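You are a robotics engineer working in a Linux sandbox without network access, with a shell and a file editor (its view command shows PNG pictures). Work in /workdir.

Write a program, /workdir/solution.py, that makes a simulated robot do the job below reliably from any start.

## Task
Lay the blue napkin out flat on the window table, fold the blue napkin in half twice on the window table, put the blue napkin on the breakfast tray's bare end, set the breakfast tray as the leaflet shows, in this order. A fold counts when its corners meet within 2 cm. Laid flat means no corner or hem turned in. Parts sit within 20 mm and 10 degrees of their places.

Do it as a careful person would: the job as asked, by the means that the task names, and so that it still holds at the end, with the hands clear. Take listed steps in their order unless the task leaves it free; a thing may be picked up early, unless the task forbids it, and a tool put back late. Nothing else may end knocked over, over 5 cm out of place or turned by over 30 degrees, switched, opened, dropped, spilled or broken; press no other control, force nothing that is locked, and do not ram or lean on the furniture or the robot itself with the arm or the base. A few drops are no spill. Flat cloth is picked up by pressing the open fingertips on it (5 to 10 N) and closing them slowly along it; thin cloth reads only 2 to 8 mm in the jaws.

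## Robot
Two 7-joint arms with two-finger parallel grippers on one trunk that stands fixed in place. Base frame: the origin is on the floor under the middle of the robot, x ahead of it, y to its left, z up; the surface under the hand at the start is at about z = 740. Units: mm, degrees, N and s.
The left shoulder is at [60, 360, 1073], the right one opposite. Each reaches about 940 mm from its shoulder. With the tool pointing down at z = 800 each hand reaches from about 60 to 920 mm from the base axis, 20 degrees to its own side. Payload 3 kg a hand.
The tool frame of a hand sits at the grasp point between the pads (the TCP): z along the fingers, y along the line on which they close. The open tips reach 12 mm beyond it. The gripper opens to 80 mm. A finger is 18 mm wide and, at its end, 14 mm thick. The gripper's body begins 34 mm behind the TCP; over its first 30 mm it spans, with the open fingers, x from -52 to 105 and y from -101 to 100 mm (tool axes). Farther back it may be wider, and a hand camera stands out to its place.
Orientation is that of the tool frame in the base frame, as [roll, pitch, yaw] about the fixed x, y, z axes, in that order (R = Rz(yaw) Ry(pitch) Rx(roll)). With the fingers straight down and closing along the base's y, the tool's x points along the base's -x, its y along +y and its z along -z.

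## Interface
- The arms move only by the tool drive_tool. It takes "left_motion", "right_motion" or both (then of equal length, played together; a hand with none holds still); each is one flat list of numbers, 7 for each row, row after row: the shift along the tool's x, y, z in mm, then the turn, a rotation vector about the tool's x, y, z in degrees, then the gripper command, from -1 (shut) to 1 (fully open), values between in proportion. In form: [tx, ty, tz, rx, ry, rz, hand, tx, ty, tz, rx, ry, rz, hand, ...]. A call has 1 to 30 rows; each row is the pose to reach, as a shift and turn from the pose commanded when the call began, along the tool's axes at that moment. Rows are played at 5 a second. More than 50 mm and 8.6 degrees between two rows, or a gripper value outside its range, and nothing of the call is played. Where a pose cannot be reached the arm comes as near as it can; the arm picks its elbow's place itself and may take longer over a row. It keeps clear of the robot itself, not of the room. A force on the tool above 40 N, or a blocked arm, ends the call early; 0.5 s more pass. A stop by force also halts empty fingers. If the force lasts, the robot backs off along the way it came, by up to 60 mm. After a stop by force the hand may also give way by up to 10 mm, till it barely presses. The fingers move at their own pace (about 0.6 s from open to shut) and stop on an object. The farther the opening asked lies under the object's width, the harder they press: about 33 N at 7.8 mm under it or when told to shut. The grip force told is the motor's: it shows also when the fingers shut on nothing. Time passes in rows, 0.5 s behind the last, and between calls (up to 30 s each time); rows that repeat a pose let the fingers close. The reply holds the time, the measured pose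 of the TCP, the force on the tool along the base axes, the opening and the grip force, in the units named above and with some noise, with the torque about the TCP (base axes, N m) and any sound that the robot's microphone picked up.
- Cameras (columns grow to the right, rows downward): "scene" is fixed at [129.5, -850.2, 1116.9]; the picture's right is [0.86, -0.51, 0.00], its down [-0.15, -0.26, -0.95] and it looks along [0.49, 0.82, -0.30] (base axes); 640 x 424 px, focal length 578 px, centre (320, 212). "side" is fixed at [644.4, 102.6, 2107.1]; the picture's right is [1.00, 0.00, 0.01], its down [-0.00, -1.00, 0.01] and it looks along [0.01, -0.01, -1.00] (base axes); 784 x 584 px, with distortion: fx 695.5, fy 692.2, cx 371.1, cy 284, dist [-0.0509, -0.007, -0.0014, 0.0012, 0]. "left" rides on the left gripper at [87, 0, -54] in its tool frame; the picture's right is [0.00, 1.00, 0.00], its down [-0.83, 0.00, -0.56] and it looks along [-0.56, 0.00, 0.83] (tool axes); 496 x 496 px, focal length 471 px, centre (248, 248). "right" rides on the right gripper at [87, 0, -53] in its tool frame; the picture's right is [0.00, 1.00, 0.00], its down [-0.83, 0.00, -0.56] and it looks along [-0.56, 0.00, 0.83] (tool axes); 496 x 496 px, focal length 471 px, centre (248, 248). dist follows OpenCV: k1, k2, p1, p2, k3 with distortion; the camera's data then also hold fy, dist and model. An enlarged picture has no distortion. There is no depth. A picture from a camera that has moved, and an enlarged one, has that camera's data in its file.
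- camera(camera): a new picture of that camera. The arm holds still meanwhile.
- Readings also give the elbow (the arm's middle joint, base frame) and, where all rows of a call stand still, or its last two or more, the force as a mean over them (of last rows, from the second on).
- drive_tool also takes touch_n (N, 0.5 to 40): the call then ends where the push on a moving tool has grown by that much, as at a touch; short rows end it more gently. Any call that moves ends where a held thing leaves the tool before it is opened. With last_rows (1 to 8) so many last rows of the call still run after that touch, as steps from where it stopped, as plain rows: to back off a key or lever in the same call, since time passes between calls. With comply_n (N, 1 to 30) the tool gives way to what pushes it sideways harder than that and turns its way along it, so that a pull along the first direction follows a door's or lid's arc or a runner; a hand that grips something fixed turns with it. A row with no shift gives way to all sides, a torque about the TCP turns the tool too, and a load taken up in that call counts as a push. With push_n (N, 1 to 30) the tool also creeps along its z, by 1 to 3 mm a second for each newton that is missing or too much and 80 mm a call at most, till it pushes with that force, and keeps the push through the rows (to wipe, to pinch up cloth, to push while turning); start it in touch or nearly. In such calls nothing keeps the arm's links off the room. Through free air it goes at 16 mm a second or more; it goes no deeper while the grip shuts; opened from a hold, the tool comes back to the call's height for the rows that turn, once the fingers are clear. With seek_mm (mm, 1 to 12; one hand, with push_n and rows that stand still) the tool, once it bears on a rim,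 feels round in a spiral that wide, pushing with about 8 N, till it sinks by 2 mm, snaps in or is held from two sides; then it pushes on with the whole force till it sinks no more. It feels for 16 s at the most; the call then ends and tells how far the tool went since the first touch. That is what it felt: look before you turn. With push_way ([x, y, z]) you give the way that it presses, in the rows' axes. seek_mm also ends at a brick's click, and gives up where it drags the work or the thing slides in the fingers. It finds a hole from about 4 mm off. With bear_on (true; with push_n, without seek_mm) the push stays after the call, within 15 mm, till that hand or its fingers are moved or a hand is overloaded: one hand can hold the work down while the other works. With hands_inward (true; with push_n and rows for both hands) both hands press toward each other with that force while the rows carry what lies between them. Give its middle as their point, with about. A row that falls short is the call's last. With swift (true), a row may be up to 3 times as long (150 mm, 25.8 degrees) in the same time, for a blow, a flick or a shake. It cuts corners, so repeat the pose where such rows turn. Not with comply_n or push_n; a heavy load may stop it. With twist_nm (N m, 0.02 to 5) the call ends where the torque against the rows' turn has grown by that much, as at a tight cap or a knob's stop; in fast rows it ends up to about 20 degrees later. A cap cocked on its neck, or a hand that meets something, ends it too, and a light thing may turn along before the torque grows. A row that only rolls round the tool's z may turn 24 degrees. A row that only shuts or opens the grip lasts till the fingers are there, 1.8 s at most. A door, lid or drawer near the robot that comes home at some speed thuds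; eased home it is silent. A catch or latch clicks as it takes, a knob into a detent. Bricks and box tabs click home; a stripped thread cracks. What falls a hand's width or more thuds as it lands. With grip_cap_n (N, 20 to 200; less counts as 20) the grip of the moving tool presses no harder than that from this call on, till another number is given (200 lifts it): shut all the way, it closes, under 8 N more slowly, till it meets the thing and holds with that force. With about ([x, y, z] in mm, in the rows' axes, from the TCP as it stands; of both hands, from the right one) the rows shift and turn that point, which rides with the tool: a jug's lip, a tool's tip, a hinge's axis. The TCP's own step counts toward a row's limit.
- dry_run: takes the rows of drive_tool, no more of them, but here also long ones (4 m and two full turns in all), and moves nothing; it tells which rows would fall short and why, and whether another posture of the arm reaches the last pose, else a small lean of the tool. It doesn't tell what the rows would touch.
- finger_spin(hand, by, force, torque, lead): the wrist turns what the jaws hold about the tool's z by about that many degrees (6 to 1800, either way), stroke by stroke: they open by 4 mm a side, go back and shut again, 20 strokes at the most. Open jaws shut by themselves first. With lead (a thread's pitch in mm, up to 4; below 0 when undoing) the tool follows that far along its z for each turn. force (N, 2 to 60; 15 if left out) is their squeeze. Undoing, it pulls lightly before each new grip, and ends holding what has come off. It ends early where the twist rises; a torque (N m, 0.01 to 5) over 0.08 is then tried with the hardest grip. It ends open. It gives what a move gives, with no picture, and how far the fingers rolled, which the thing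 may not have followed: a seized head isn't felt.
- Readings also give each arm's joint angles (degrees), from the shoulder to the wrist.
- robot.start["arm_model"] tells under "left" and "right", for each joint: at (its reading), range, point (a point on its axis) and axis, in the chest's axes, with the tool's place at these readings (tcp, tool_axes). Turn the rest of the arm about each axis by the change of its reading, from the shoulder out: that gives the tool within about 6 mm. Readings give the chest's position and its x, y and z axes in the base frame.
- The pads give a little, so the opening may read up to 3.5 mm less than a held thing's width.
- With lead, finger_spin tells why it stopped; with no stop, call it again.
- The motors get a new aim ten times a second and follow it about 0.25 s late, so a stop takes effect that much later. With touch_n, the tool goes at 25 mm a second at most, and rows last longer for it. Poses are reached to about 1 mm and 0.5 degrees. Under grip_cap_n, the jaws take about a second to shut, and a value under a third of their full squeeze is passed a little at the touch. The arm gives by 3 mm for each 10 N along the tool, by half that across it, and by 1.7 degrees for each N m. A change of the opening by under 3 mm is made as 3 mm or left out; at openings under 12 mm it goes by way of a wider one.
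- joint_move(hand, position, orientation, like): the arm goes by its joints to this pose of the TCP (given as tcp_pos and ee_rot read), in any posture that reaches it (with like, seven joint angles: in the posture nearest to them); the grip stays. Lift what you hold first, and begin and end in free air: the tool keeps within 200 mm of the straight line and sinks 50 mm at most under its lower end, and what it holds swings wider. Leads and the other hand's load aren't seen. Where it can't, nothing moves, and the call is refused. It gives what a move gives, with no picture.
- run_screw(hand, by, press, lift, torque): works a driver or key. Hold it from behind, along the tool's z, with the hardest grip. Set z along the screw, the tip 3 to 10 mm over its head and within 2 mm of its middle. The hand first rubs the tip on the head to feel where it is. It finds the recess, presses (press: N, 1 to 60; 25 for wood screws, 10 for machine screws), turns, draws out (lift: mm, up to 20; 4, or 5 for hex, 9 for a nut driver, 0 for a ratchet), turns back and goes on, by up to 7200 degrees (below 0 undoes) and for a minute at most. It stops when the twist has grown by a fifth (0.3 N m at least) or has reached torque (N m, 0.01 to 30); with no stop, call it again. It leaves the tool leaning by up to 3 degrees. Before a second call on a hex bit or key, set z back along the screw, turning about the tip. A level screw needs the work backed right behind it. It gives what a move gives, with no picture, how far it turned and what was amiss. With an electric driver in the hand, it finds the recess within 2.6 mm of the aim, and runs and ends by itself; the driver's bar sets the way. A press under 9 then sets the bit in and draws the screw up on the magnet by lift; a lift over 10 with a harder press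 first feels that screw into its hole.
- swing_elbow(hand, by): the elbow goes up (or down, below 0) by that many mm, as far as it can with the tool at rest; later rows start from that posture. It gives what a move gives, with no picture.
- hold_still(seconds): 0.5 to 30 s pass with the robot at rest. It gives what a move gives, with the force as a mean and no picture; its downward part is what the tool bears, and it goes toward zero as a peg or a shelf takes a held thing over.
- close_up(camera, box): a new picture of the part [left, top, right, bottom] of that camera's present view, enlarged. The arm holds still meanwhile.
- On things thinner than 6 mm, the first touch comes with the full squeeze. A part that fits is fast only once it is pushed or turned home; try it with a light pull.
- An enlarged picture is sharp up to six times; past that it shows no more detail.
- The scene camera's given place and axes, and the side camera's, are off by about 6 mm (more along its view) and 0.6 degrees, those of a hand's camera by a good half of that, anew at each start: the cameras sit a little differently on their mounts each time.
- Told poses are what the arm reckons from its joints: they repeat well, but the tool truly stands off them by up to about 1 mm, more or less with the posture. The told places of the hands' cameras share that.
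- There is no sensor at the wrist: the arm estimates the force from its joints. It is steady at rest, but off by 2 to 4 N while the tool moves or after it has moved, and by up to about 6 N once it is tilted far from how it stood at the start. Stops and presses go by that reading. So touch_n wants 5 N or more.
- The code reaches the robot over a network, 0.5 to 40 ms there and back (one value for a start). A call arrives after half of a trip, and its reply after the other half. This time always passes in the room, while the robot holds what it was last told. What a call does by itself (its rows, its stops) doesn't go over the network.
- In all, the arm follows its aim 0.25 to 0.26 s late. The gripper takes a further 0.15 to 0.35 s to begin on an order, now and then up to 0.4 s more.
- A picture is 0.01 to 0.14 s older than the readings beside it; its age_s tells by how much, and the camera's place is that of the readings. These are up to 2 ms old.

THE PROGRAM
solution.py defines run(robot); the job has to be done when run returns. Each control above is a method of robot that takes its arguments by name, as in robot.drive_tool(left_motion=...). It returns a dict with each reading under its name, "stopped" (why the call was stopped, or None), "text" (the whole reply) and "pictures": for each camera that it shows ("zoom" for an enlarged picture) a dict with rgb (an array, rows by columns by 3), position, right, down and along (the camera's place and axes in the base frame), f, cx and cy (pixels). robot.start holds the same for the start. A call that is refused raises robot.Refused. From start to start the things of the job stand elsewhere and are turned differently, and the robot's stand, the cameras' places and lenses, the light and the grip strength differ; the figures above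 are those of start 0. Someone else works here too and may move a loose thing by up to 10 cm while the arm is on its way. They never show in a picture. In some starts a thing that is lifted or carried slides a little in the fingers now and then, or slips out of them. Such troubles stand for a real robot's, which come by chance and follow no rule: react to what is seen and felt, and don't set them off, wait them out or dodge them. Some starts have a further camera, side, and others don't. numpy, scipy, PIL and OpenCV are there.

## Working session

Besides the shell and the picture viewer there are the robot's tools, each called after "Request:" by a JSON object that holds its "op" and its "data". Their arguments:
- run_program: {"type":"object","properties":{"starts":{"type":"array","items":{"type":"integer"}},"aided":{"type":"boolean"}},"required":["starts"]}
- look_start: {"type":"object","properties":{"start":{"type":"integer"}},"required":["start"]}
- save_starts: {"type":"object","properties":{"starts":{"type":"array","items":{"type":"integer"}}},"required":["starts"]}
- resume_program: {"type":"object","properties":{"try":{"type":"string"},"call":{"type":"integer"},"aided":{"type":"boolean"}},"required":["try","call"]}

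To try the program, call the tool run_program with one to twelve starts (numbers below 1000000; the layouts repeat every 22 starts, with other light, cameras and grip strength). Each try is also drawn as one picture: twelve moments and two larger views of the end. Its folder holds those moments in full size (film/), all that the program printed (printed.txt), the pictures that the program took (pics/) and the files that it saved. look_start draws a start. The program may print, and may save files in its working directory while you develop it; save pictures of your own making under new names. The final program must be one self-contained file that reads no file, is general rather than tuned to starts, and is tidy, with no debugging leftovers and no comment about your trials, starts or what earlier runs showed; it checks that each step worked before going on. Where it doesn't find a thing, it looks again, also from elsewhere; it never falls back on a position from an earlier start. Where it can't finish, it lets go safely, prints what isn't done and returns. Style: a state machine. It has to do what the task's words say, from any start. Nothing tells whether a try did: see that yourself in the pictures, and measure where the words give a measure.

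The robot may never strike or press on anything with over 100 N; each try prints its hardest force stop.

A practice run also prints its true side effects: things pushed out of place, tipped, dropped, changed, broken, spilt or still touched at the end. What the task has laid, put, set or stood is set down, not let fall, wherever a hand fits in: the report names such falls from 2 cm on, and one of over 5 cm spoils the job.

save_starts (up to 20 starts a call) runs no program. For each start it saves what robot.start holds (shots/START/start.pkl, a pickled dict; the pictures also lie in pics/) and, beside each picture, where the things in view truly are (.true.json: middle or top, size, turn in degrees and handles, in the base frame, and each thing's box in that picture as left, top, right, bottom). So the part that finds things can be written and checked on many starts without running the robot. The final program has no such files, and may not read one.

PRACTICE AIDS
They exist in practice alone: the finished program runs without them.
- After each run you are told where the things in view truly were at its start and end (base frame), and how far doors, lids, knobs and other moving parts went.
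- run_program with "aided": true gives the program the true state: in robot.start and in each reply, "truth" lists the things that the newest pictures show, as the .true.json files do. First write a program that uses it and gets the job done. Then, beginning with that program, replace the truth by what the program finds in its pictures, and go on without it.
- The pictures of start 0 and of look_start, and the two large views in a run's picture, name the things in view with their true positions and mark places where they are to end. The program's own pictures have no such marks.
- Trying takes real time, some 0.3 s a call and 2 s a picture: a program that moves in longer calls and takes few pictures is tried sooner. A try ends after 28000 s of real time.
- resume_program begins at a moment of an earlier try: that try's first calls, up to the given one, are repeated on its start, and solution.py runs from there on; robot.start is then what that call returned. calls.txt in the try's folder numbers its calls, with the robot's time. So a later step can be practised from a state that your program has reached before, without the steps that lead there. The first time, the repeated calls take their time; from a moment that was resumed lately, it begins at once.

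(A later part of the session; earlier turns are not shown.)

```bash
cd /workdir; mkdir -p dev view; cat > dev/truth.py <<'E'
import json,glob,pickle
def truth(s):
    T={}
    for f in sorted(glob.glob(f'/workdir/shots/{s}/pics/*.true.json')):
        for t in json.load(open(f))['things']:
            T.setdefault(t['name'],t)
    return T
def start(s): return pickle.load(open(f'/workdir/shots/{s}/start.pkl','rb'))
E
python3 -c "
import sys; sys.path.insert(0,'dev')
from truth import *
for s in range(24):
    T=truth(s); d=start(s)
    print('---',s,list(d['pictures']),d['left_tcp_pos'],d['right_tcp_pos'],d['chest position'],d['chest axes'][0], 'scene',d['pictures']['scene']['position'])
    for n,t in T.items():
        print('   ',n,t.get('centre',t.get('top')),t.get('size'),t.get('yaw'),t.get('foot_top_z',''),t.get('lies_open',''),t.get('tilt',''))
"
```

```text
--- 0 ['scene', 'right', 'left', 'side'] [629.1, 242.7, 1094.8] [512.2, -256.5, 1077.4] [0.1, 0.2, 1073.1] [1.0, 0.0, 0.0] scene [ 129.5 -850.2 1116.9]
    blue napkin [757.0, 113.0, 761.0] None None  0.17 
    window table [925.0, 100.0, 740.0] [1070.0, 800.0] -90.0   
    breakfast tray's bare end [673.0, 425.0, 747.0] [226.0, 206.0] -90.0   
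    coffee bowl [762.0, -184.0, 782.0] [106.0, 103.0, 61.0] -92.0 [752.0, 813.0]  0
    egg cup [777.0, -312.0, 773.0] [48.0, 48.0, 42.0] -56.0 [752.0, 794.0]  0
    butter pot [586.0, -90.0, 760.0] [50.0, 50.0, 40.0] 93.0 [740.0, 780.0]  0
    boiled egg [709.0, -278.0, 780.0] [42.0, 42.0, 54.0] -92.0 [753.0, 808.0]  0
    butter pot lid [637.0, -249.0, 767.0] [52.0, 52.0, 30.0] 59.0 [752.0, 782.0]  0
    crockery board [706.0, -217.0, 751.0] [200.0, 240.0, 23.0] -92.0 [740.0, 763.0]  0
    breakfast tray [745.0, 425.0, 750.0] [250.0, 370.0, 20.0] -90.0 [740.0, 760.0]  0
--- 1 ['scene', 'right', 'left', 'side'] [644.9, 214.2, 996.6] [427.0, -289.0, 1054.8] [0.2, 0.2, 1073.0] [1.0, 0.0, 0.0] scene [ 272.6  995.1 1319.4]
    blue napkin [705.0, 59.0, 760.0] None None  0.21 
    window table [925.0, 50.0, 740.0] [1070.0, 800.0] -90.0   
    breakfast tray's bare end [673.0, 375.0, 747.0] [226.0, 206.0] -90.0   
    coffee bowl [765.0, -225.0, 782.0] [106.0, 103.0, 61.0] -90.0 [752.0, 813.0]  0
    egg cup [561.0, -219.0, 761.0] [48.0, 48.0, 42.0] 165.0 [740.0, 782.0]  0
    butter pot [663.0, -400.0, 760.0] [50.0, 50.0, 40.0] -74.0 [740.0, 780.0]  0
    boiled egg [715.0, -320.0, 780.0] [42.0, 42.0, 54.0] -90.0 [753.0, 808.0]  0
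    butter pot lid [632.0, -305.0, 767.0] [52.0, 52.0, 30.0] -90.0 [752.0, 782.0]  0
    breakfast tray [745.0, 375.0, 750.0] [250.0, 370.0, 20.0] -90.0 [740.0, 760.0]  0
    crockery board [710.0, -260.0, 751.0] [200.0, 240.0, 23.0] -90.0 [740.0, 763.0]  0
--- 2 ['scene', 'right', 'left', 'side'] [536.6, 123.8, 1007.1] [474.7, -391.2, 1081.2] [-0.0, -0.1, 1072.9] [1.0, 0.0, 0.0] scene [ 506.1 1028.5 1248.9]
    blue napkin [734.0, -50.0, 761.0] None None  0.2 
    window table [925.0, -50.0, 740.0] [1070.0, 800.0] -90.0   
    breakfast tray's bare end [673.0, 275.0, 747.0] [226.0, 206.0] -90.0   
    coffee bowl [765.0, -325.0, 782.0] [106.0, 103.0, 61.0] -90.0 [752.0, 813.0]  0
    egg cup [823.0, -480.0, 767.0] [48.0, 48.0, 42.0] -172.0 [737.0, 796.0]  20
    butter pot [653.0, -498.0, 760.0] [50.0, 50.0, 40.0] 151.0 [740.0, 780.0]  0
    boiled egg [715.0, -420.0, 780.0] [42.0, 42.0, 54.0] -90.0 [753.0, 808.0]  0
    butter pot lid [632.0, -405.0, 767.0] [52.0, 52.0, 30.0] -90.0 [752.0, 782.0]  0
    breakfast tray [745.0, 275.0, 750.0] [250.0, 370.0, 20.0] -90.0 [740.0, 760.0]  0
    crockery board [710.0, -360.0, 751.0] [200.0, 240.0, 23.0] -90.0 [740.0, 763.0]  0
--- 3 ['scene', 'right', 'left', 'side'] [500.8, 128.8, 998.6] [334.8, -678.6, 1009.6] [0.1, 0.1, 1073.0] [1.0, 0.0, 0.0] scene [  381.5 -1122.   1425.2]
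    blue napkin [755.0, 51.0, 759.0] None None  0.21 
    window table [925.0, 50.0, 740.0] [1070.0, 800.0] -90.0   
    breakfast tray's bare end [673.0, 375.0, 747.0] [226.0, 206.0] -90.0   
    coffee bowl [765.0, -225.0, 782.0] [106.0, 103.0, 61.0] -90.0 [752.0, 813.0]  0
    egg cup [709.0, -388.0, 761.0] [48.0, 48.0, 42.0] -170.0 [740.0, 782.0]  0
    butter pot [791.0, -401.0, 760.0] [50.0, 50.0, 40.0] 121.0 [740.0, 780.0]  0
    boiled egg [715.0, -320.0, 780.0] [42.0, 42.0, 54.0] -90.0 [753.0, 808.0]  0
    butter pot lid [624.0, -277.0, 767.0] [52.0, 52.0, 30.0] 116.0 [752.0, 782.0]  0
    breakfast tray [745.0, 375.0, 750.0] [250.0, 370.0, 20.0] -90.0 [740.0, 760.0]  0
--- 4 ['scene', 'right', 'left', 'side'] [489.9, 296.1, 1045.2] [659.7, -171.3, 1060.7] [-0.0, 0.0, 1073.0] [1.0, 0.0, 0.0] scene [  56.8 1449.  1242.7]
    blue napkin [776.0, 142.0, 758.0] None None  0.2 
    window table [925.0, 150.0, 740.0] [1070.0, 800.0] -90.0   
    breakfast tray's bare end [673.0, 475.0, 747.0] [226.0, 206.0] -90.0   
    coffee bowl [778.0, -135.0, 782.0] [106.0, 103.0, 61.0] -87.0 [752.0, 813.0]  0
    egg cup [732.0, -297.0, 761.0] [48.0, 48.0, 42.0] 7.0 [740.0, 782.0]  0
    butter pot [588.0, -52.0, 760.0] [50.0, 50.0, 40.0] -170.0 [740.0, 780.0]  0
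    boiled egg [734.0, -233.0, 780.0] [42.0, 42.0, 54.0] -87.0 [753.0, 808.0]  0
    butter pot lid [677.0, -149.0, 767.0] [52.0, 52.0, 30.0] 56.0 [752.0, 782.0]  0
    crockery board [725.0, -173.0, 751.0] [200.0, 240.0, 23.0] -87.0 [740.0, 763.0]  0
    breakfast tray [745.0, 475.0, 750.0] [250.0, 370.0, 20.0] -90.0 [740.0, 760.0]  0
--- 5 ['scene', 'right', 'left', 'side'] [601.7, 235.0, 997.9] [548.9, -310.5, 1047.8] [0.1, 0.2, 1073.3] [1.0, 0.0, 0.0] scene [ 328.2 1099.6 1263.7]
    blue napkin [730.0, 114.0, 760.0] None None  0.2 
    window table [925.0, 100.0, 740.0] [1070.0, 800.0] -90.0   
    breakfast tray's bare end [673.0, 425.0, 747.0] [226.0, 206.0] -90.0   
    coffee bowl [765.0, -175.0, 782.0] [106.0, 103.0, 61.0] -90.0 [752.0, 813.0]  0
    egg cup [559.0, -136.0, 761.0] [48.0, 48.0, 42.0] 29.0 [740.0, 782.0]  0
    butter pot [707.0, -360.0, 760.0] [50.0, 50.0, 40.0] 13.0 [740.0, 780.0]  0
    boiled egg [715.0, -270.0, 780.0] [42.0, 42.0, 54.0] -90.0 [753.0, 808.0]  0
    butter pot lid [656.0, -180.0, 767.0] [52.0, 52.0, 30.0] 155.0 [752.0, 782.0]  0
    breakfast tray [745.0, 425.0, 750.0] [250.0, 370.0, 20.0] -90.0 [740.0, 760.0]  0
    crockery board [710.0, -210.0, 751.0] [200.0, 240.0, 23.0] -90.0 [740.0, 763.0]  0
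--- 6 ['scene', 'right', 'left', 'side'] [645.2, 152.8, 1053.3] [547.5, -327.5, 1013.4] [-0.1, -0.0, 1073.0] [1.0, 0.0, 0.0] scene [ 326.9 1015.3 1350.4]
    blue napkin [672.0, 42.0, 758.0] None None  0.2 
    window table [925.0, 50.0, 740.0] [1070.0, 800.0] -90.0   
    breakfast tray's bare end [673.0, 375.0, 747.0] [226.0, 206.0] -90.0   
    coffee bowl [774.0, -235.0, 782.0] [106.0, 103.0, 61.0] -92.0 [752.0, 813.0]  0
    egg cup [710.0, -396.0, 761.0] [48.0, 48.0, 42.0] -57.0 [740.0, 782.0]  0
    butter pot [799.0, -405.0, 760.0] [50.0, 50.0, 40.0] -72.0 [740.0, 780.0]  0
    boiled egg [721.0, -328.0, 780.0] [42.0, 42.0, 54.0] -92.0 [753.0, 808.0]  0
    butter pot lid [650.0, -239.0, 767.0] [52.0, 52.0, 30.0] 141.0 [752.0, 782.0]  0
    crockery board [718.0, -268.0, 751.0] [200.0, 240.0, 23.0] -92.0 [740.0, 763.0]  0
    breakfast tray [745.0, 375.0, 750.0] [250.0, 370.0, 20.0] -90.0 [740.0, 760.0]  0
--- 7 ['scene', 'right', 'left', 'side'] [617.1, 256.7, 1024.6] [482.4, -244.4, 1083.0] [-0.1, -0.0, 1073.1] [1.0, 0.0, 0.0] scene [  494.2 -1082.7  1155.4]
    blue napkin [719.0, 51.0, 758.0] None None  0.21 
    window table [925.0, 50.0, 740.0] [1070.0, 800.0] -90.0   
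    breakfast tray's bare end [673.0, 375.0, 747.0] [226.0, 206.0] -90.0   
    coffee bowl [772.0, -230.0, 782.0] [106.0, 103.0, 61.0] -83.0 [752.0, 813.0]  0
    egg cup [847.0, -376.0, 761.0] [48.0, 48.0, 42.0] -125.0 [740.0, 782.0]  0
    butter pot [565.0, -222.0, 766.0] [50.0, 50.0, 40.0] 66.0 [737.0, 796.0]  19
    boiled egg [772.0, -331.0, 779.0] [42.0, 42.0, 54.0] -5.0 [752.0, 806.0]  0
    butter pot lid [631.0, -315.0, 767.0] [52.0, 52.0, 30.0] -88.0 [752.0, 782.0]  0
    breakfast tray [745.0, 375.0, 750.0] [250.0, 370.0, 20.0] -90.0 [740.0, 760.0]  0
    crockery board [707.0, -267.0, 751.0] [200.0, 240.0, 23.0] -88.0 [740.0, 763.0]  0
--- 8 ['scene', 'right', 'left', 'side'] [645.6, 230.5, 1079.6] [607.6, -291.1, 1003.5] [0.1, 0.1, 1073.0] [1.0, 0.0, 0.0] scene [  563.9 -1088.5  1111.2]
    blue napkin [716.0, 63.0, 760.0] None None  0.2 
    window table [925.0, 50.0, 740.0] [1070.0, 800.0] -90.0   
    breakfast tray's bare end [673.0, 375.0, 747.0] [226.0, 206.0] -90.0   
    coffee bowl [765.0, -225.0, 782.0] [106.0, 103.0, 61.0] -90.0 [752.0, 813.0]  0
    egg cup [844.0, -319.0, 768.0] [48.0, 48.0, 42.0] -14.0 [736.0, 801.0]  29
    butter pot [609.0, -215.0, 772.0] [50.0, 50.0, 40.0] 31.0 [752.0, 792.0]  0
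    boiled egg [715.0, -320.0, 780.0] [42.0, 42.0, 54.0] -90.0 [753.0, 808.0]  0
    butter pot lid [632.0, -305.0, 767.0] [52.0, 52.0, 30.0] -90.0 [752.0, 782.0]  0
    crockery board [710.0, -260.0, 751.0] [200.0, 240.0, 23.0] -90.0 [740.0, 763.0]  0
    breakfast tray [745.0, 375.0, 750.0] [250.0, 370.0, 20.0] -90.0 [740.0, 760.0]  0
--- 9 ['scene', 'right', 'left', 'side'] [536.1, 227.0, 1025.2] [507.7, -206.8, 1025.0] [-0.1, 0.2, 1073.0] [1.0, 0.0, 0.0] scene [ 113.9 1019.5 1247.7]
    blue napkin [684.0, 140.0, 760.0] None None  0.2 
    window table [925.0, 150.0, 740.0] [1070.0, 800.0] -90.0   
    breakfast tray's bare end [673.0, 475.0, 747.0] [226.0, 206.0] -90.0   
    coffee bowl [765.0, -125.0, 782.0] [106.0, 103.0, 61.0] -90.0 [752.0, 813.0]  0
    egg cup [768.0, -319.0, 761.0] [48.0, 48.0, 42.0] -17.0 [740.0, 782.0]  0
    butter pot [624.0, -300.0, 760.0] [50.0, 50.0, 40.0] 30.0 [740.0, 780.0]  0
    boiled egg [715.0, -220.0, 780.0] [42.0, 42.0, 54.0] -90.0 [753.0, 808.0]  0
    butter pot lid [615.0, -132.0, 767.0] [52.0, 52.0, 30.0] 123.0 [752.0, 782.0]  0
    crockery board [710.0, -160.0, 751.0] [200.0, 240.0, 23.0] -90.0 [740.0, 763.0]  0
    breakfast tray [745.0, 475.0, 750.0] [250.0, 370.0, 20.0] -90.0 [740.0, 760.0]  0
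--- 10 ['scene', 'right', 'left', 'side'] [640.2, 187.9, 1016.5] [445.2, -740.1, 1012.8] [-0.0, 0.1, 1073.1] [1.0, 0.0, 0.0] scene [ -81.3 -910.9 1378. ]
    blue napkin [746.0, 95.0, 759.0] None None  0.2 
    window table [925.0, 100.0, 740.0] [1070.0, 800.0] -90.0   
    breakfast tray's bare end [673.0, 425.0, 747.0] [226.0, 206.0] -90.0   
    coffee bowl [765.0, -175.0, 782.0] [106.0, 103.0, 61.0] -90.0 [752.0, 813.0]  0
    egg cup [766.0, -341.0, 761.0] [48.0, 48.0, 42.0] 29.0 [740.0, 782.0]  0
    butter pot [552.0, -203.0, 760.0] [50.0, 50.0, 40.0] 63.0 [740.0, 780.0]  0
    boiled egg [715.0, -270.0, 780.0] [42.0, 42.0, 54.0] -90.0 [753.0, 808.0]  0
    butter pot lid [632.0, -255.0, 767.0] [52.0, 52.0, 30.0] -90.0 [752.0, 782.0]  0
    breakfast tray [745.0, 425.0, 750.0] [250.0, 370.0, 20.0] -90.0 [740.0, 760.0]  0
--- 11 ['scene', 'right', 'left', 'side'] [547.2, 175.5, 1072.5] [639.4, -247.2, 1083.3] [0.0, 0.0, 1072.9] [1.0, 0.0, 0.0] scene [  82.3 -786.2 1307.2]
    blue napkin [676.0, 100.0, 760.0] None None  0.21 
    window table [925.0, 100.0, 740.0] [1070.0, 800.0] -90.0   
    breakfast tray's bare end [673.0, 425.0, 747.0] [226.0, 206.0] -90.0   
    coffee bowl [765.0, -175.0, 782.0] [106.0, 103.0, 61.0] -90.0 [752.0, 813.0]  0
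    egg cup [685.0, -358.0, 761.0] [48.0, 48.0, 42.0] -110.0 [740.0, 782.0]  0
    butter pot [545.0, -193.0, 760.0] [50.0, 50.0, 40.0] -151.0 [740.0, 780.0]  0
    boiled egg [715.0, -270.0, 780.0] [42.0, 42.0, 54.0] -90.0 [753.0, 808.0]  0
    butter pot lid [642.0, -263.0, 767.0] [52.0, 52.0, 30.0] -139.0 [752.0, 782.0]  0
    crockery board [710.0, -210.0, 751.0] [200.0, 240.0, 23.0] -90.0 [740.0, 763.0]  0
--- 12 ['scene', 'right', 'left', 'side'] [654.5, 190.5, 1035.7] [342.1, -670.9, 1016.0] [0.0, 0.1, 1073.1] [1.0, 0.0, 0.0] scene [ -31.3  841.2 1224. ]
    blue napkin [743.0, 76.0, 761.0] None None  0.19 
    window table [925.0, 50.0, 740.0] [1070.0, 800.0] -90.0   
    breakfast tray's bare end [673.0, 375.0, 747.0] [226.0, 206.0] -90.0   
    coffee bowl [765.0, -225.0, 782.0] [106.0, 103.0, 61.0] -90.0 [752.0, 813.0]  0
    egg cup [845.0, -383.0, 761.0] [48.0, 48.0, 42.0] -50.0 [740.0, 782.0]  0
    butter pot [572.0, -167.0, 767.0] [50.0, 50.0, 40.0] -28.0 [738.0, 795.0]  20
    boiled egg [715.0, -320.0, 780.0] [42.0, 42.0, 54.0] -90.0 [753.0, 808.0]  0
    butter pot lid [626.0, -289.0, 767.0] [52.0, 52.0, 30.0] 85.0 [752.0, 782.0]  0
    breakfast tray [745.0, 375.0, 750.0] [250.0, 370.0, 20.0] -90.0 [740.0, 760.0]  0
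--- 13 ['scene', 'right', 'left', 'side'] [533.1, 274.4, 1065.2] [645.1, -177.4, 1047.8] [0.1, 0.0, 1073.1] [1.0, 0.0, 0.0] scene [ 246.3 1180.  1177.4]
    blue napkin [748.0, 146.0, 760.0] None None  0.2 
    window table [925.0, 150.0, 740.0] [1070.0, 800.0] -90.0   
    breakfast tray's bare end [673.0, 475.0, 747.0] [226.0, 206.0] -90.0   
    coffee bowl [765.0, -125.0, 782.0] [106.0, 103.0, 61.0] -90.0 [752.0, 813.0]  0
    egg cup [781.0, -317.0, 761.0] [48.0, 48.0, 42.0] 28.0 [740.0, 782.0]  0
    butter pot [560.0, -155.0, 760.0] [50.0, 50.0, 40.0] -169.0 [740.0, 780.0]  0
    boiled egg [715.0, -220.0, 780.0] [42.0, 42.0, 54.0] -90.0 [753.0, 808.0]  0
    butter pot lid [648.0, -133.0, 767.0] [52.0, 52.0, 30.0] -157.0 [752.0, 782.0]  0
    crockery board [710.0, -160.0, 751.0] [200.0, 240.0, 23.0] -90.0 [740.0, 763.0]  0
    breakfast tray [745.0, 475.0, 750.0] [250.0, 370.0, 20.0] -90.0 [740.0, 760.0]  0
--- 14 ['scene', 'right', 'left', 'side'] [544.8, 190.8, 1055.5] [543.5, -319.8, 1045.1] [-0.2, 0.0, 1073.2] [1.0, 0.0, 0.0] scene [ 414.3 1076.2 1303.7]
    blue napkin [774.0, 54.0, 759.0] None None  0.17 
    window table [925.0, 50.0, 740.0] [1070.0, 800.0] -90.0   
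    breakfast tray's bare end [673.0, 375.0, 747.0] [226.0, 206.0] -90.0   
    coffee bowl [765.0, -225.0, 782.0] [106.0, 103.0, 61.0] -90.0 [752.0, 813.0]  0
    egg cup [800.0, -378.0, 767.0] [48.0, 48.0, 42.0] -107.0 [737.0, 798.0]  23
    butter pot [707.0, -409.0, 760.0] [50.0, 50.0, 40.0] 106.0 [740.0, 780.0]  0
    boiled egg [715.0, -320.0, 780.0] [42.0, 42.0, 54.0] -90.0 [753.0, 808.0]  0
    butter pot lid [643.0, -258.0, 767.0] [52.0, 52.0, 30.0] 80.0 [752.0, 782.0]  0
    crockery board [710.0, -260.0, 751.0] [200.0, 240.0, 23.0] -90.0 [740.0, 763.0]  0
    breakfast tray [745.0, 375.0, 750.0] [250.0, 370.0, 20.0] -90.0 [740.0, 760.0]  0
--- 15 ['scene', 'right', 'left', 'side'] [535.6, 277.7, 1025.6] [537.9, -171.9, 1075.1] [-0.1, 0.0, 1073.0] [1.0, 0.0, 0.0] scene [ 113.2 1045.8 1118.9]
    blue napkin [788.0, 131.0, 760.0] None None  0.2 
    window table [925.0, 150.0, 740.0] [1070.0, 800.0] -90.0   
    breakfast tray's bare end [673.0, 475.0, 747.0] [226.0, 206.0] -90.0   
    coffee bowl [765.0, -125.0, 782.0] [106.0, 103.0, 61.0] -90.0 [752.0, 813.0]  0
    egg cup [872.0, -201.0, 761.0] [48.0, 48.0, 42.0] 88.0 [740.0, 782.0]  0
    butter pot [742.0, -315.0, 760.0] [50.0, 50.0, 40.0] -137.0 [740.0, 780.0]  0
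    boiled egg [715.0, -220.0, 780.0] [42.0, 42.0, 54.0] -90.0 [753.0, 808.0]  0
    butter pot lid [626.0, -173.0, 767.0] [52.0, 52.0, 30.0] -179.0 [752.0, 782.0]  0
    crockery board [710.0, -160.0, 751.0] [200.0, 240.0, 23.0] -90.0 [740.0, 763.0]  0
    breakfast tray [745.0, 475.0, 750.0] [250.0, 370.0, 20.0] -90.0 [740.0, 760.0]  0
--- 16 ['scene', 'right', 'left', 'side'] [488.4, 190.5, 1001.2] [560.4, -206.5, 996.8] [0.0, -0.0, 1073.0] [1.0, 0.0, 0.0] scene [ 263.7 1169.4 1167.6]
    blue napkin [752.0, 150.0, 760.0] None None  0.21 
    window table [925.0, 150.0, 740.0] [1070.0, 800.0] -90.0   
    breakfast tray's bare end [673.0, 475.0, 747.0] [226.0, 206.0] -90.0   
    coffee bowl [771.0, -129.0, 782.0] [106.0, 103.0, 61.0] -90.0 [752.0, 813.0]  0
    egg cup [597.0, -281.0, 767.0] [48.0, 48.0, 42.0] 108.0 [736.0, 798.0]  20
    butter pot [590.0, -30.0, 760.0] [50.0, 50.0, 40.0] 33.0 [740.0, 780.0]  0
    boiled egg [720.0, -224.0, 780.0] [42.0, 42.0, 54.0] -90.0 [753.0, 808.0]  0
    butter pot lid [629.0, -188.0, 767.0] [52.0, 52.0, 30.0] -145.0 [752.0, 782.0]  0
    crockery board [715.0, -164.0, 751.0] [200.0, 240.0, 23.0] -90.0 [740.0, 763.0]  0
--- 17 ['scene', 'right', 'left', 'side'] [489.4, 255.2, 1011.6] [380.7, -630.2, 1049.3] [0.0, -0.0, 1072.9] [1.0, 0.0, 0.0] scene [ 150.1 1082.1 1230.5]
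    blue napkin [724.0, 178.0, 759.0] None None  0.18 
    window table [925.0, 150.0, 740.0] [1070.0, 800.0] -90.0   
    breakfast tray's bare end [673.0, 475.0, 747.0] [226.0, 206.0] -90.0   
    coffee bowl [765.0, -125.0, 782.0] [106.0, 103.0, 61.0] -90.0 [752.0, 813.0]  0
    egg cup [814.0, -273.0, 769.0] [48.0, 48.0, 42.0] -158.0 [735.0, 802.0]  31
    butter pot [571.0, -84.0, 766.0] [50.0, 50.0, 40.0] -85.0 [739.0, 794.0]  20
    boiled egg [715.0, -220.0, 780.0] [42.0, 42.0, 54.0] -90.0 [753.0, 808.0]  0
    butter pot lid [625.0, -229.0, 767.0] [52.0, 52.0, 30.0] 86.0 [752.0, 782.0]  0
    breakfast tray [745.0, 475.0, 750.0] [250.0, 370.0, 20.0] -90.0 [740.0, 760.0]  0
--- 18 ['scene', 'right', 'left', 'side'] [592.8, 154.4, 1053.0] [544.3, -337.2, 1078.2] [0.1, -0.1, 1072.9] [1.0, 0.0, 0.0] scene [-135.  1674.7 1246.5]
    blue napkin [712.0, 45.0, 757.0] None None  0.22 
    window table [925.0, 50.0, 740.0] [1070.0, 800.0] -90.0   
    breakfast tray's bare end [673.0, 375.0, 747.0] [226.0, 206.0] -90.0   
    coffee bowl [765.0, -225.0, 782.0] [106.0, 103.0, 61.0] -90.0 [752.0, 813.0]  0
    egg cup [794.0, -353.0, 773.0] [48.0, 48.0, 42.0] 167.0 [752.0, 794.0]  0
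    butter pot [642.0, -394.0, 760.0] [50.0, 50.0, 40.0] 21.0 [740.0, 780.0]  0
    boiled egg [715.0, -320.0, 780.0] [42.0, 42.0, 54.0] -90.0 [753.0, 808.0]  0
    butter pot lid [632.0, -305.0, 767.0] [52.0, 52.0, 30.0] -90.0 [752.0, 782.0]  0
    crockery board [710.0, -260.0, 751.0] [200.0, 240.0, 23.0] -90.0 [740.0, 763.0]  0
    breakfast tray [745.0, 375.0, 750.0] [250.0, 370.0, 20.0] -90.0 [740.0, 760.0]  0
--- 19 ['scene', 'right', 'left', 'side'] [591.0, 137.5, 1061.8] [490.0, -255.6, 1023.5] [0.1, 0.0, 1073.0] [1.0, 0.0, 0.0] scene [  18.6 -798.6 1116.8]
    blue napkin [749.0, 33.0, 759.0] None None  0.21 
    window table [925.0, 50.0, 740.0] [1070.0, 800.0] -90.0   
    breakfast tray's bare end [673.0, 375.0, 747.0] [226.0, 206.0] -90.0   
    coffee bowl [765.0, -225.0, 782.0] [106.0, 103.0, 61.0] -90.0 [752.0, 813.0]  0
    egg cup [552.0, -258.0, 761.0] [48.0, 48.0, 42.0] -81.0 [740.0, 782.0]  0
    butter pot [592.0, -128.0, 760.0] [50.0, 50.0, 40.0] 71.0 [740.0, 780.0]  0
    boiled egg [762.0, -334.0, 779.0] [42.0, 42.0, 54.0] 167.0 [752.0, 806.0]  0
    butter pot lid [632.0, -305.0, 767.0] [52.0, 52.0, 30.0] -90.0 [752.0, 782.0]  0
    crockery board [710.0, -260.0, 751.0] [200.0, 240.0, 23.0] -90.0 [740.0, 763.0]  0
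    breakfast tray [745.0, 375.0, 750.0] [250.0, 370.0, 20.0] -90.0 [740.0, 760.0]  0
--- 20 ['scene', 'right', 'left', 'side'] [686.1, 128.8, 1010.6] [469.3, -292.6, 1049.2] [0.1, 0.1, 1072.9] [1.0, 0.0, 0.0] scene [  24.8  827.  1095.8]
    blue napkin [765.0, -26.0, 758.0] None None  0.21 
    window table [925.0, -50.0, 740.0] [1070.0, 800.0] -90.0   
    breakfast tray's bare end [673.0, 275.0, 747.0] [226.0, 206.0] -90.0   
    coffee bowl [765.0, -325.0, 782.0] [106.0, 103.0, 61.0] -90.0 [752.0, 813.0]  0
    egg cup [790.0, -515.0, 761.0] [48.0, 48.0, 42.0] -173.0 [740.0, 782.0]  0
    butter pot [575.0, -247.0, 760.0] [50.0, 50.0, 40.0] -71.0 [740.0, 780.0]  0
    boiled egg [715.0, -420.0, 780.0] [42.0, 42.0, 54.0] -90.0 [753.0, 808.0]  0
    butter pot lid [632.0, -405.0, 767.0] [52.0, 52.0, 30.0] -90.0 [752.0, 782.0]  0
    breakfast tray [745.0, 275.0, 750.0] [250.0, 370.0, 20.0] -90.0 [740.0, 760.0]  0
    crockery board [710.0, -360.0, 751.0] [200.0, 240.0, 23.0] -90.0 [740.0, 763.0]  0
    breakfast leaflet [1077.0, -12.0, 873.0] [420.0, 193.0, 265.0] -87.0 [740.0, 1005.0]  0
--- 21 ['scene', 'right', 'left', 'side'] [610.2, 205.7, 1018.5] [616.6, -281.5, 1051.0] [0.1, 0.1, 1073.1] [1.0, 0.0, 0.0] scene [  62.5 1373.7 1424.6]
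    blue napkin [741.0, 91.0, 758.0] None None  0.2 
    window table [925.0, 100.0, 740.0] [1070.0, 800.0] -90.0   
    breakfast tray's bare end [673.0, 425.0, 747.0] [226.0, 206.0] -90.0   
    coffee bowl [765.0, -175.0, 782.0] [106.0, 103.0, 61.0] -90.0 [752.0, 813.0]  0
    egg cup [806.0, -349.0, 761.0] [48.0, 48.0, 42.0] -108.0 [740.0, 782.0]  0
    butter pot [546.0, -129.0, 760.0] [50.0, 50.0, 40.0] 178.0 [740.0, 780.0]  0
    boiled egg [715.0, -270.0, 780.0] [42.0, 42.0, 54.0] -90.0 [753.0, 808.0]  0
    butter pot lid [614.0, -237.0, 767.0] [52.0, 52.0, 30.0] -34.0 [752.0, 782.0]  0
    crockery board [710.0, -210.0, 751.0] [200.0, 240.0, 23.0] -90.0 [740.0, 763.0]  0
    breakfast tray [745.0, 425.0, 750.0] [250.0, 370.0, 20.0] -90.0 [740.0, 760.0]  0
--- 22 ['scene', 'right', 'left', 'side'] [508.5, 232.5, 995.0] [591.5, -219.4, 1050.0] [-0.2, -0.0, 1073.1] [1.0, 0.0, 0.0] scene [  -53.9 -1080.3  1389.8]
    blue napkin [757.0, 113.0, 761.0] None None  0.17 
    window table [925.0, 100.0, 740.0] [1070.0, 800.0] -90.0   
    breakfast tray's bare end [673.0, 425.0, 747.0] [226.0, 206.0] -90.0   
    coffee bowl [762.0, -184.0, 782.0] [106.0, 103.0, 61.0] -92.0 [752.0, 813.0]  0
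    egg cup [777.0, -312.0, 773.0] [48.0, 48.0, 42.0] -56.0 [752.0, 794.0]  0
    butter pot [586.0, -90.0, 760.0] [50.0, 50.0, 40.0] 93.0 [740.0, 780.0]  0
    boiled egg [709.0, -278.0, 780.0] [42.0, 42.0, 54.0] -92.0 [753.0, 808.0]  0
    butter pot lid [637.0, -249.0, 767.0] [52.0, 52.0, 30.0] 59.0 [752.0, 782.0]  0
    crockery board [706.0, -217.0, 751.0] [200.0, 240.0, 23.0] -92.0 [740.0, 763.0]  0
    breakfast tray [745.0, 425.0, 750.0] [250.0, 370.0, 20.0] -90.0 [740.0, 760.0]  0
--- 23 ['scene', 'right', 'left', 'side'] [606.5, 171.5, 1023.3] [496.6, -208.7, 1021.8] [0.1, 0.1, 1072.9] [1.0, 0.0, 0.0] scene [ -12.1 1225.6 1372.7]
    blue napkin [705.0, 59.0, 760.0] None None  0.21 
    window table [925.0, 50.0, 740.0] [1070.0, 800.0] -90.0   
    breakfast tray's bare end [673.0, 375.0, 747.0] [226.0, 206.0] -90.0   
    coffee bowl [765.0, -225.0, 782.0] [106.0, 103.0, 61.0] -90.0 [752.0, 813.0]  0
    egg cup [561.0, -219.0, 761.0] [48.0, 48.0, 42.0] 165.0 [740.0, 782.0]  0
    butter pot [663.0, -400.0, 760.0] [50.0, 50.0, 40.0] -74.0 [740.0, 780.0]  0
    boiled egg [715.0, -320.0, 780.0] [42.0, 42.0, 54.0] -90.0 [753.0, 808.0]  0
    butter pot lid [632.0, -305.0, 767.0] [52.0, 52.0, 30.0] -90.0 [752.0, 782.0]  0
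    crockery board [710.0, -260.0, 751.0] [200.0, 240.0, 23.0] -90.0 [740.0, 763.0]  0
    breakfast tray [745.0, 375.0, 750.0] [250.0, 370.0, 20.0] -90.0 [740.0, 760.0]  0
```

```bash
cd /workdir; cat > dev/mont.py <<'E'
import cv2, numpy as np
def mont(ims, cols, out, scale=1.0, labels=None):
    ims=[cv2.resize(i,None,fx=scale,fy=scale,interpolation=cv2.INTER_AREA) if scale!=1 else i.copy() for i in ims]
    h=max(i.shape[0] for i in ims); w=max(i.shape[1] for i in ims)
    rows=(len(ims)+cols-1)//cols
    M=np.zeros((rows*h,cols*w,3),np.uint8)
    for k,i in enumerate(ims):
        if i.ndim==2: i=cv2.cvtColor(i,cv2.COLOR_GRAY2BGR)
        i=np.ascontiguousarray(i)
        if labels: cv2.putText(i,str(labels[k]),(4,16),0,0.55,(0,255,0),2)
        M[k//cols*h:k//cols*h+i.shape[0],k%cols*w:k%cols*w+i.shape[1]]=i
    cv2.imwrite(out,M)
E
python3 -c "
import sys; sys.path.insert(0,'dev')
from truth import *; from mont import *
for s in range(40): print(s,list(start(s)['pictures']), end='; ')
ims=[start(s)['pictures']['side']['rgb'][:,200:720,::-1] for s in range(1,13)]
mont(ims,4,'view/a.png',0.8,list(range(1,13)))
ims=[start(s)['pictures']['scene']['rgb'][:,:,::-1] for s in range(1,13)]
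mont(ims,3,'view/b.png',0.9,list(range(1,13)))
"
```

```text
0 ['scene', 'right', 'left', 'side']; 1 ['scene', 'right', 'left', 'side']; 2 ['scene', 'right', 'left', 'side']; 3 ['scene', 'right', 'left', 'side']; 4 ['scene', 'right', 'left', 'side']; 5 ['scene', 'right', 'left', 'side']; 6 ['scene', 'right', 'left', 'side']; 7 ['scene', 'right', 'left', 'side']; 8 ['scene', 'right', 'left', 'side']; 9 ['scene', 'right', 'left', 'side']; 10 ['scene', 'right', 'left', 'side']; 11 ['scene', 'right', 'left', 'side']; 12 ['scene', 'right', 'left', 'side']; 13 ['scene', 'right', 'left', 'side']; 14 ['scene', 'right', 'left', 'side']; 15 ['scene', 'right', 'left', 'side']; 16 ['scene', 'right', 'left', 'side']; 17 ['scene', 'right', 'left', 'side']; 18 ['scene', 'right', 'left', 'side']; 19 ['scene', 'right', 'left', 'side']; 20 ['scene', 'right', 'left', 'side']; 21 ['scene', 'right', 'left', 'side']; 22 ['scene', 'right', 'left', 'side']; 23 ['scene', 'right', 'left', 'side']; 24 ['scene', 'right', 'left', 'side']; 25 ['scene', 'right', 'left', 'side']; 26 ['scene', 'right', 'left', 'side']; 27 ['scene', 'right', 'left', 'side']; 28 ['scene', 'right', 'left', 'side']; 29 ['scene', 'right', 'left', 'side']; 30 ['scene', 'right', 'left', 'side']; 31 ['scene', 'right', 'left', 'side']; 32 ['scene', 'right', 'left', 'side']; 33 ['scene', 'right', 'left', 'side']; 34 ['scene', 'right', 'left', 'side']; 35 ['scene', 'right', 'left', 'side']; 36 ['scene', 'right', 'left', 'side']; 37 ['scene', 'right', 'left', 'side']; 38 ['scene', 'right', 'left', 'side']; 39 ['scene', 'right', 'left', 'side']; 
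```

View /workdir/view/a.png

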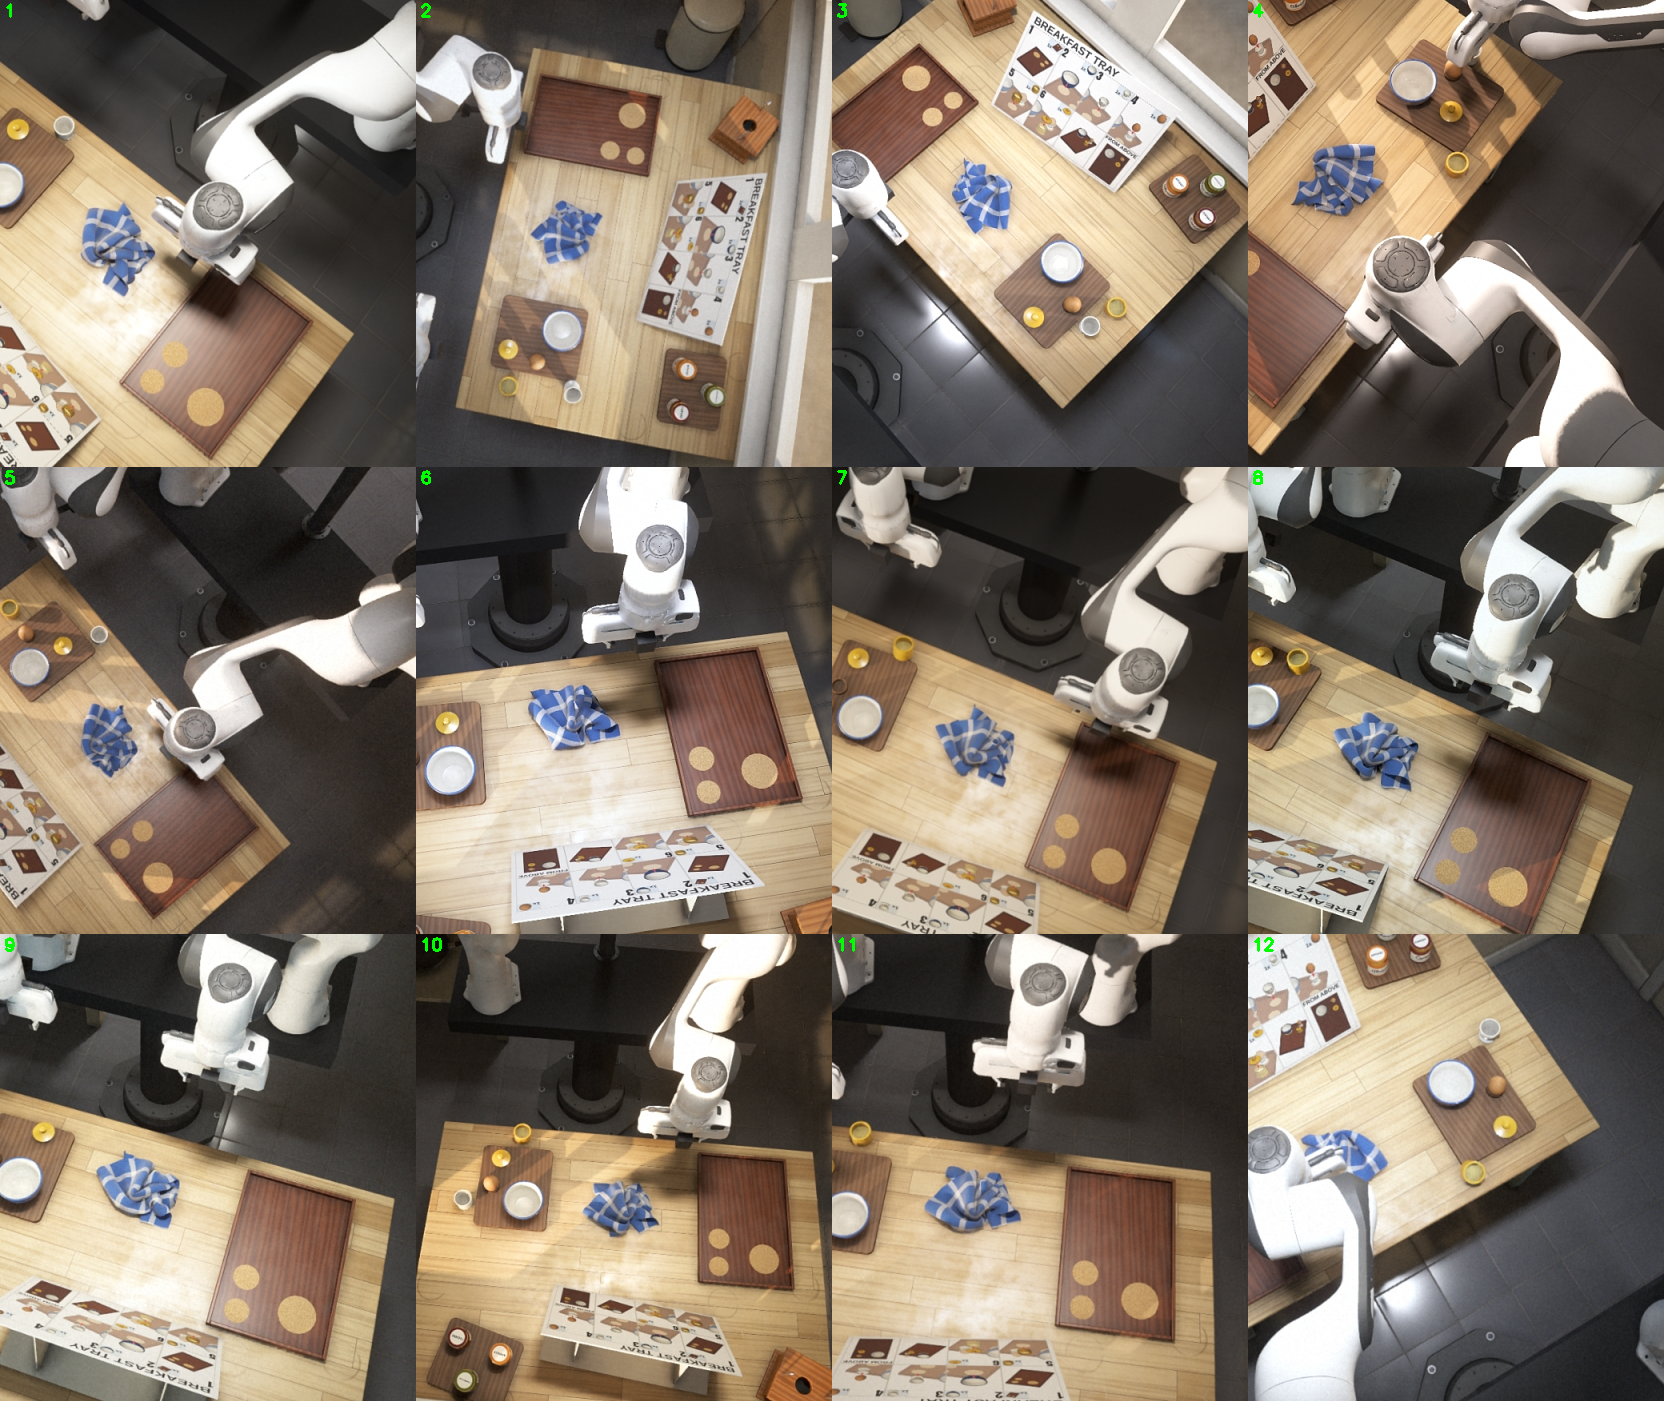

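View /workdir/view/b.png

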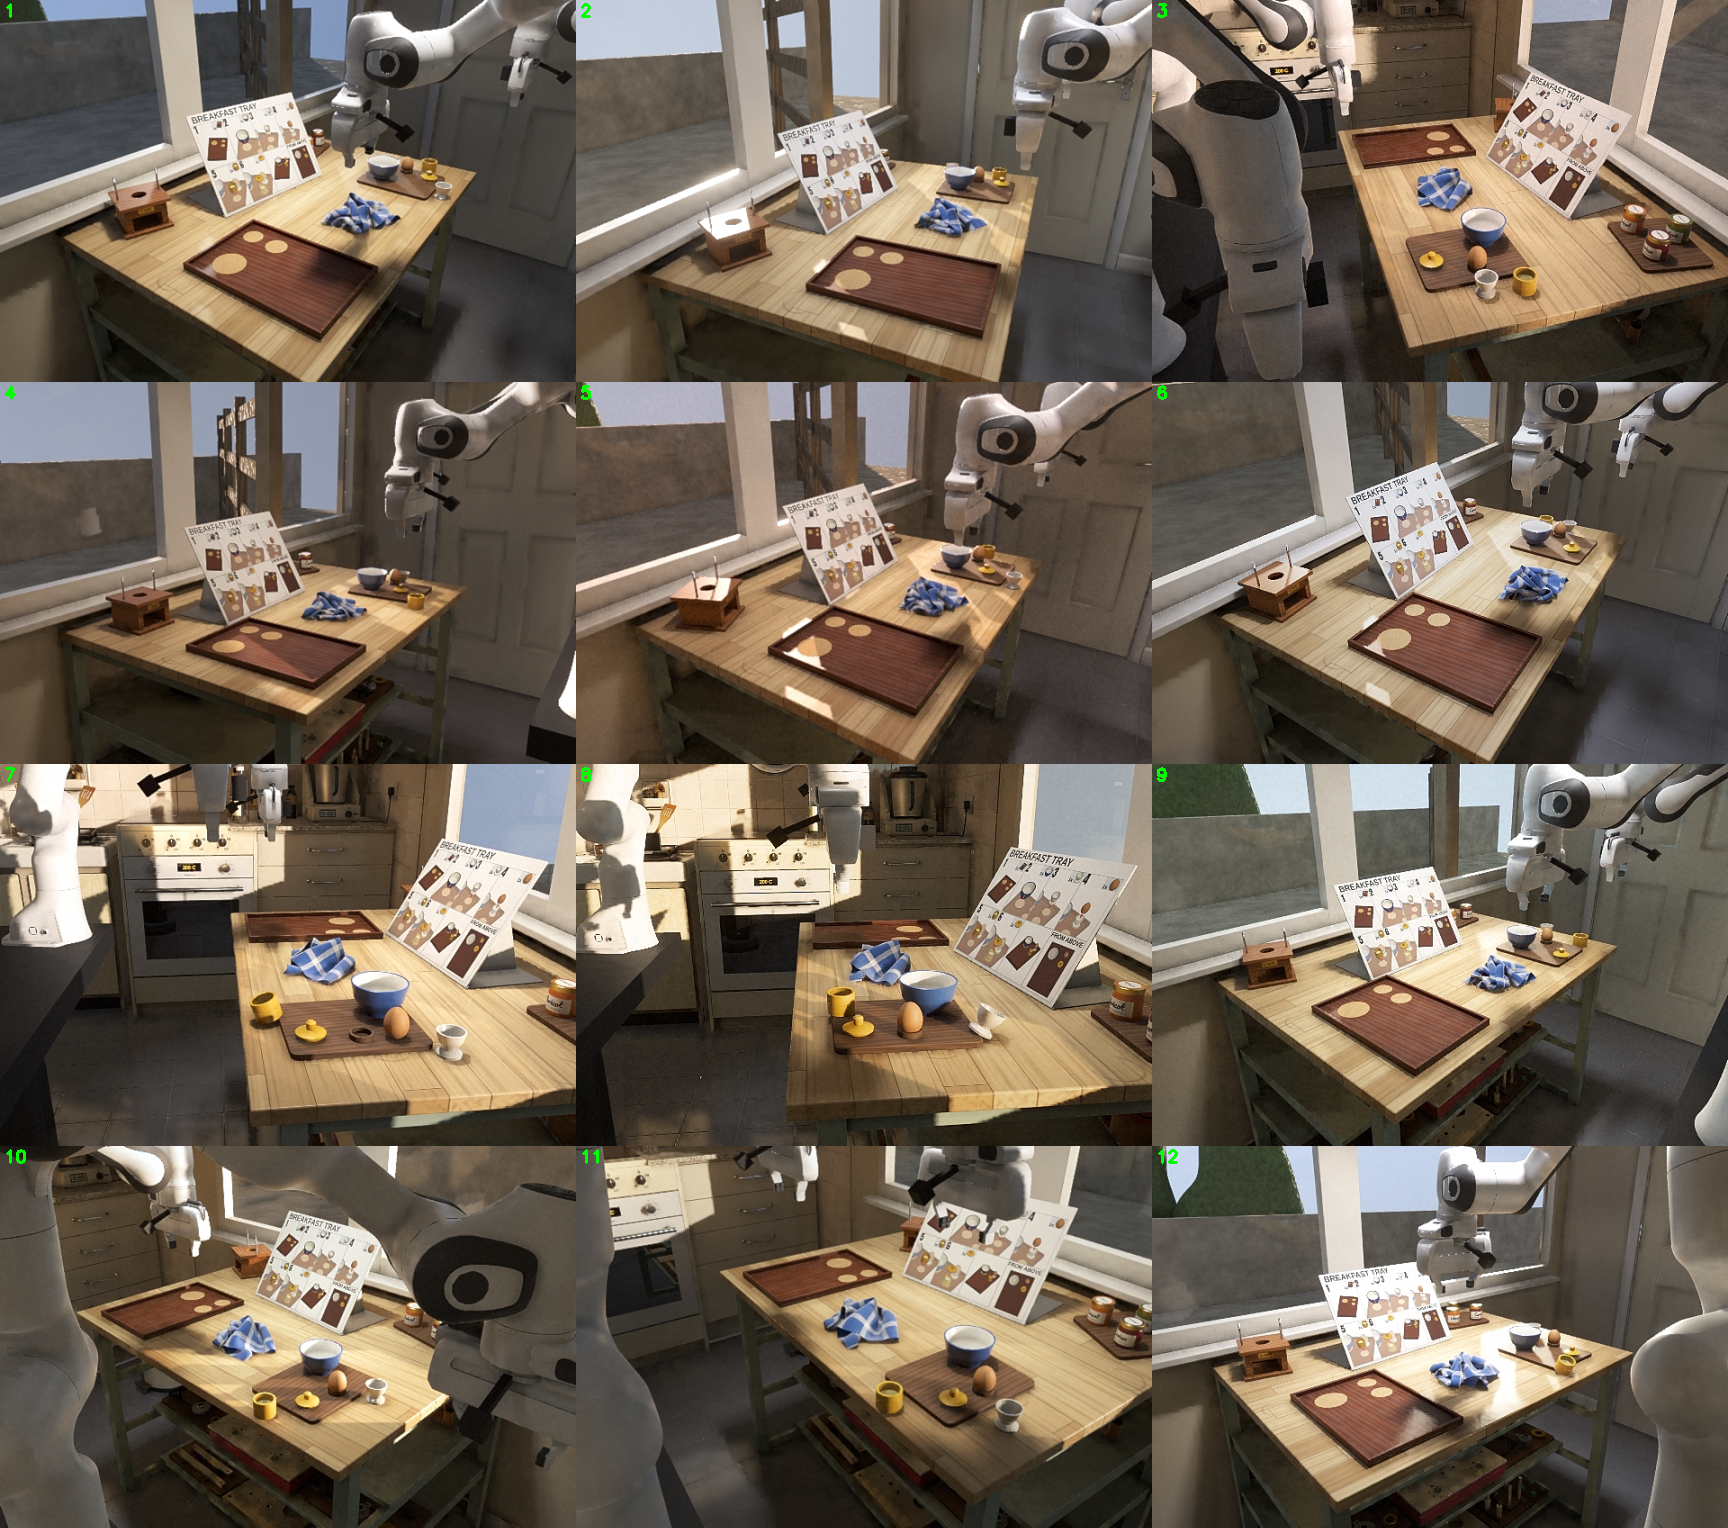

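```bash
cd /workdir; cat > solution.py <<'E'
import numpy as np, time
from scipy.spatial.transform import Rotation as Rot
def run(robot):
    print(robot.start.keys())
    print(robot.start.get('truth'))
    r=robot.close_up(camera='scene',box=[360,70,560,220])
    print(r['text']); print({k:v for k,v in r['pictures']['zoom'].items() if k!='rgb'}, r['pictures']['zoom']['rgb'].shape)
    r=robot.close_up(camera='side',box=[520,110,680,390])
    print({k:v for k,v in r['pictures']['zoom'].items() if k!='rgb'}, r['pictures']['zoom']['rgb'].shape)
    r=robot.close_up(camera='side',box=[370,210,480,330])
    r=robot.drive_tool(left_motion=[0,-40,0,0,0,0,1, 0,-80,0,0,0,0,1,0,-120,0,0,0,0,1])
    print(r['text']); print(r.keys(), r['pictures'].keys())
    r=robot.camera(camera='left')
    print(r['text'])
    r=robot.close_up(camera='left',box=[100,80,400,380])
    print({k:v for k,v in r['pictures']['zoom'].items() if k!='rgb'}, r['pictures']['zoom']['rgb'].shape)
    r=robot.dry_run(left_motion=[-400,0,300,0,0,0,1])
    print(r['text'], r.keys())
    r=robot.hold_still(seconds=0.5)
    print(r['text'], r.keys())
    print([m for m in dir(robot) if not m.startswith('_')])
E
```

```text
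(no output)
```

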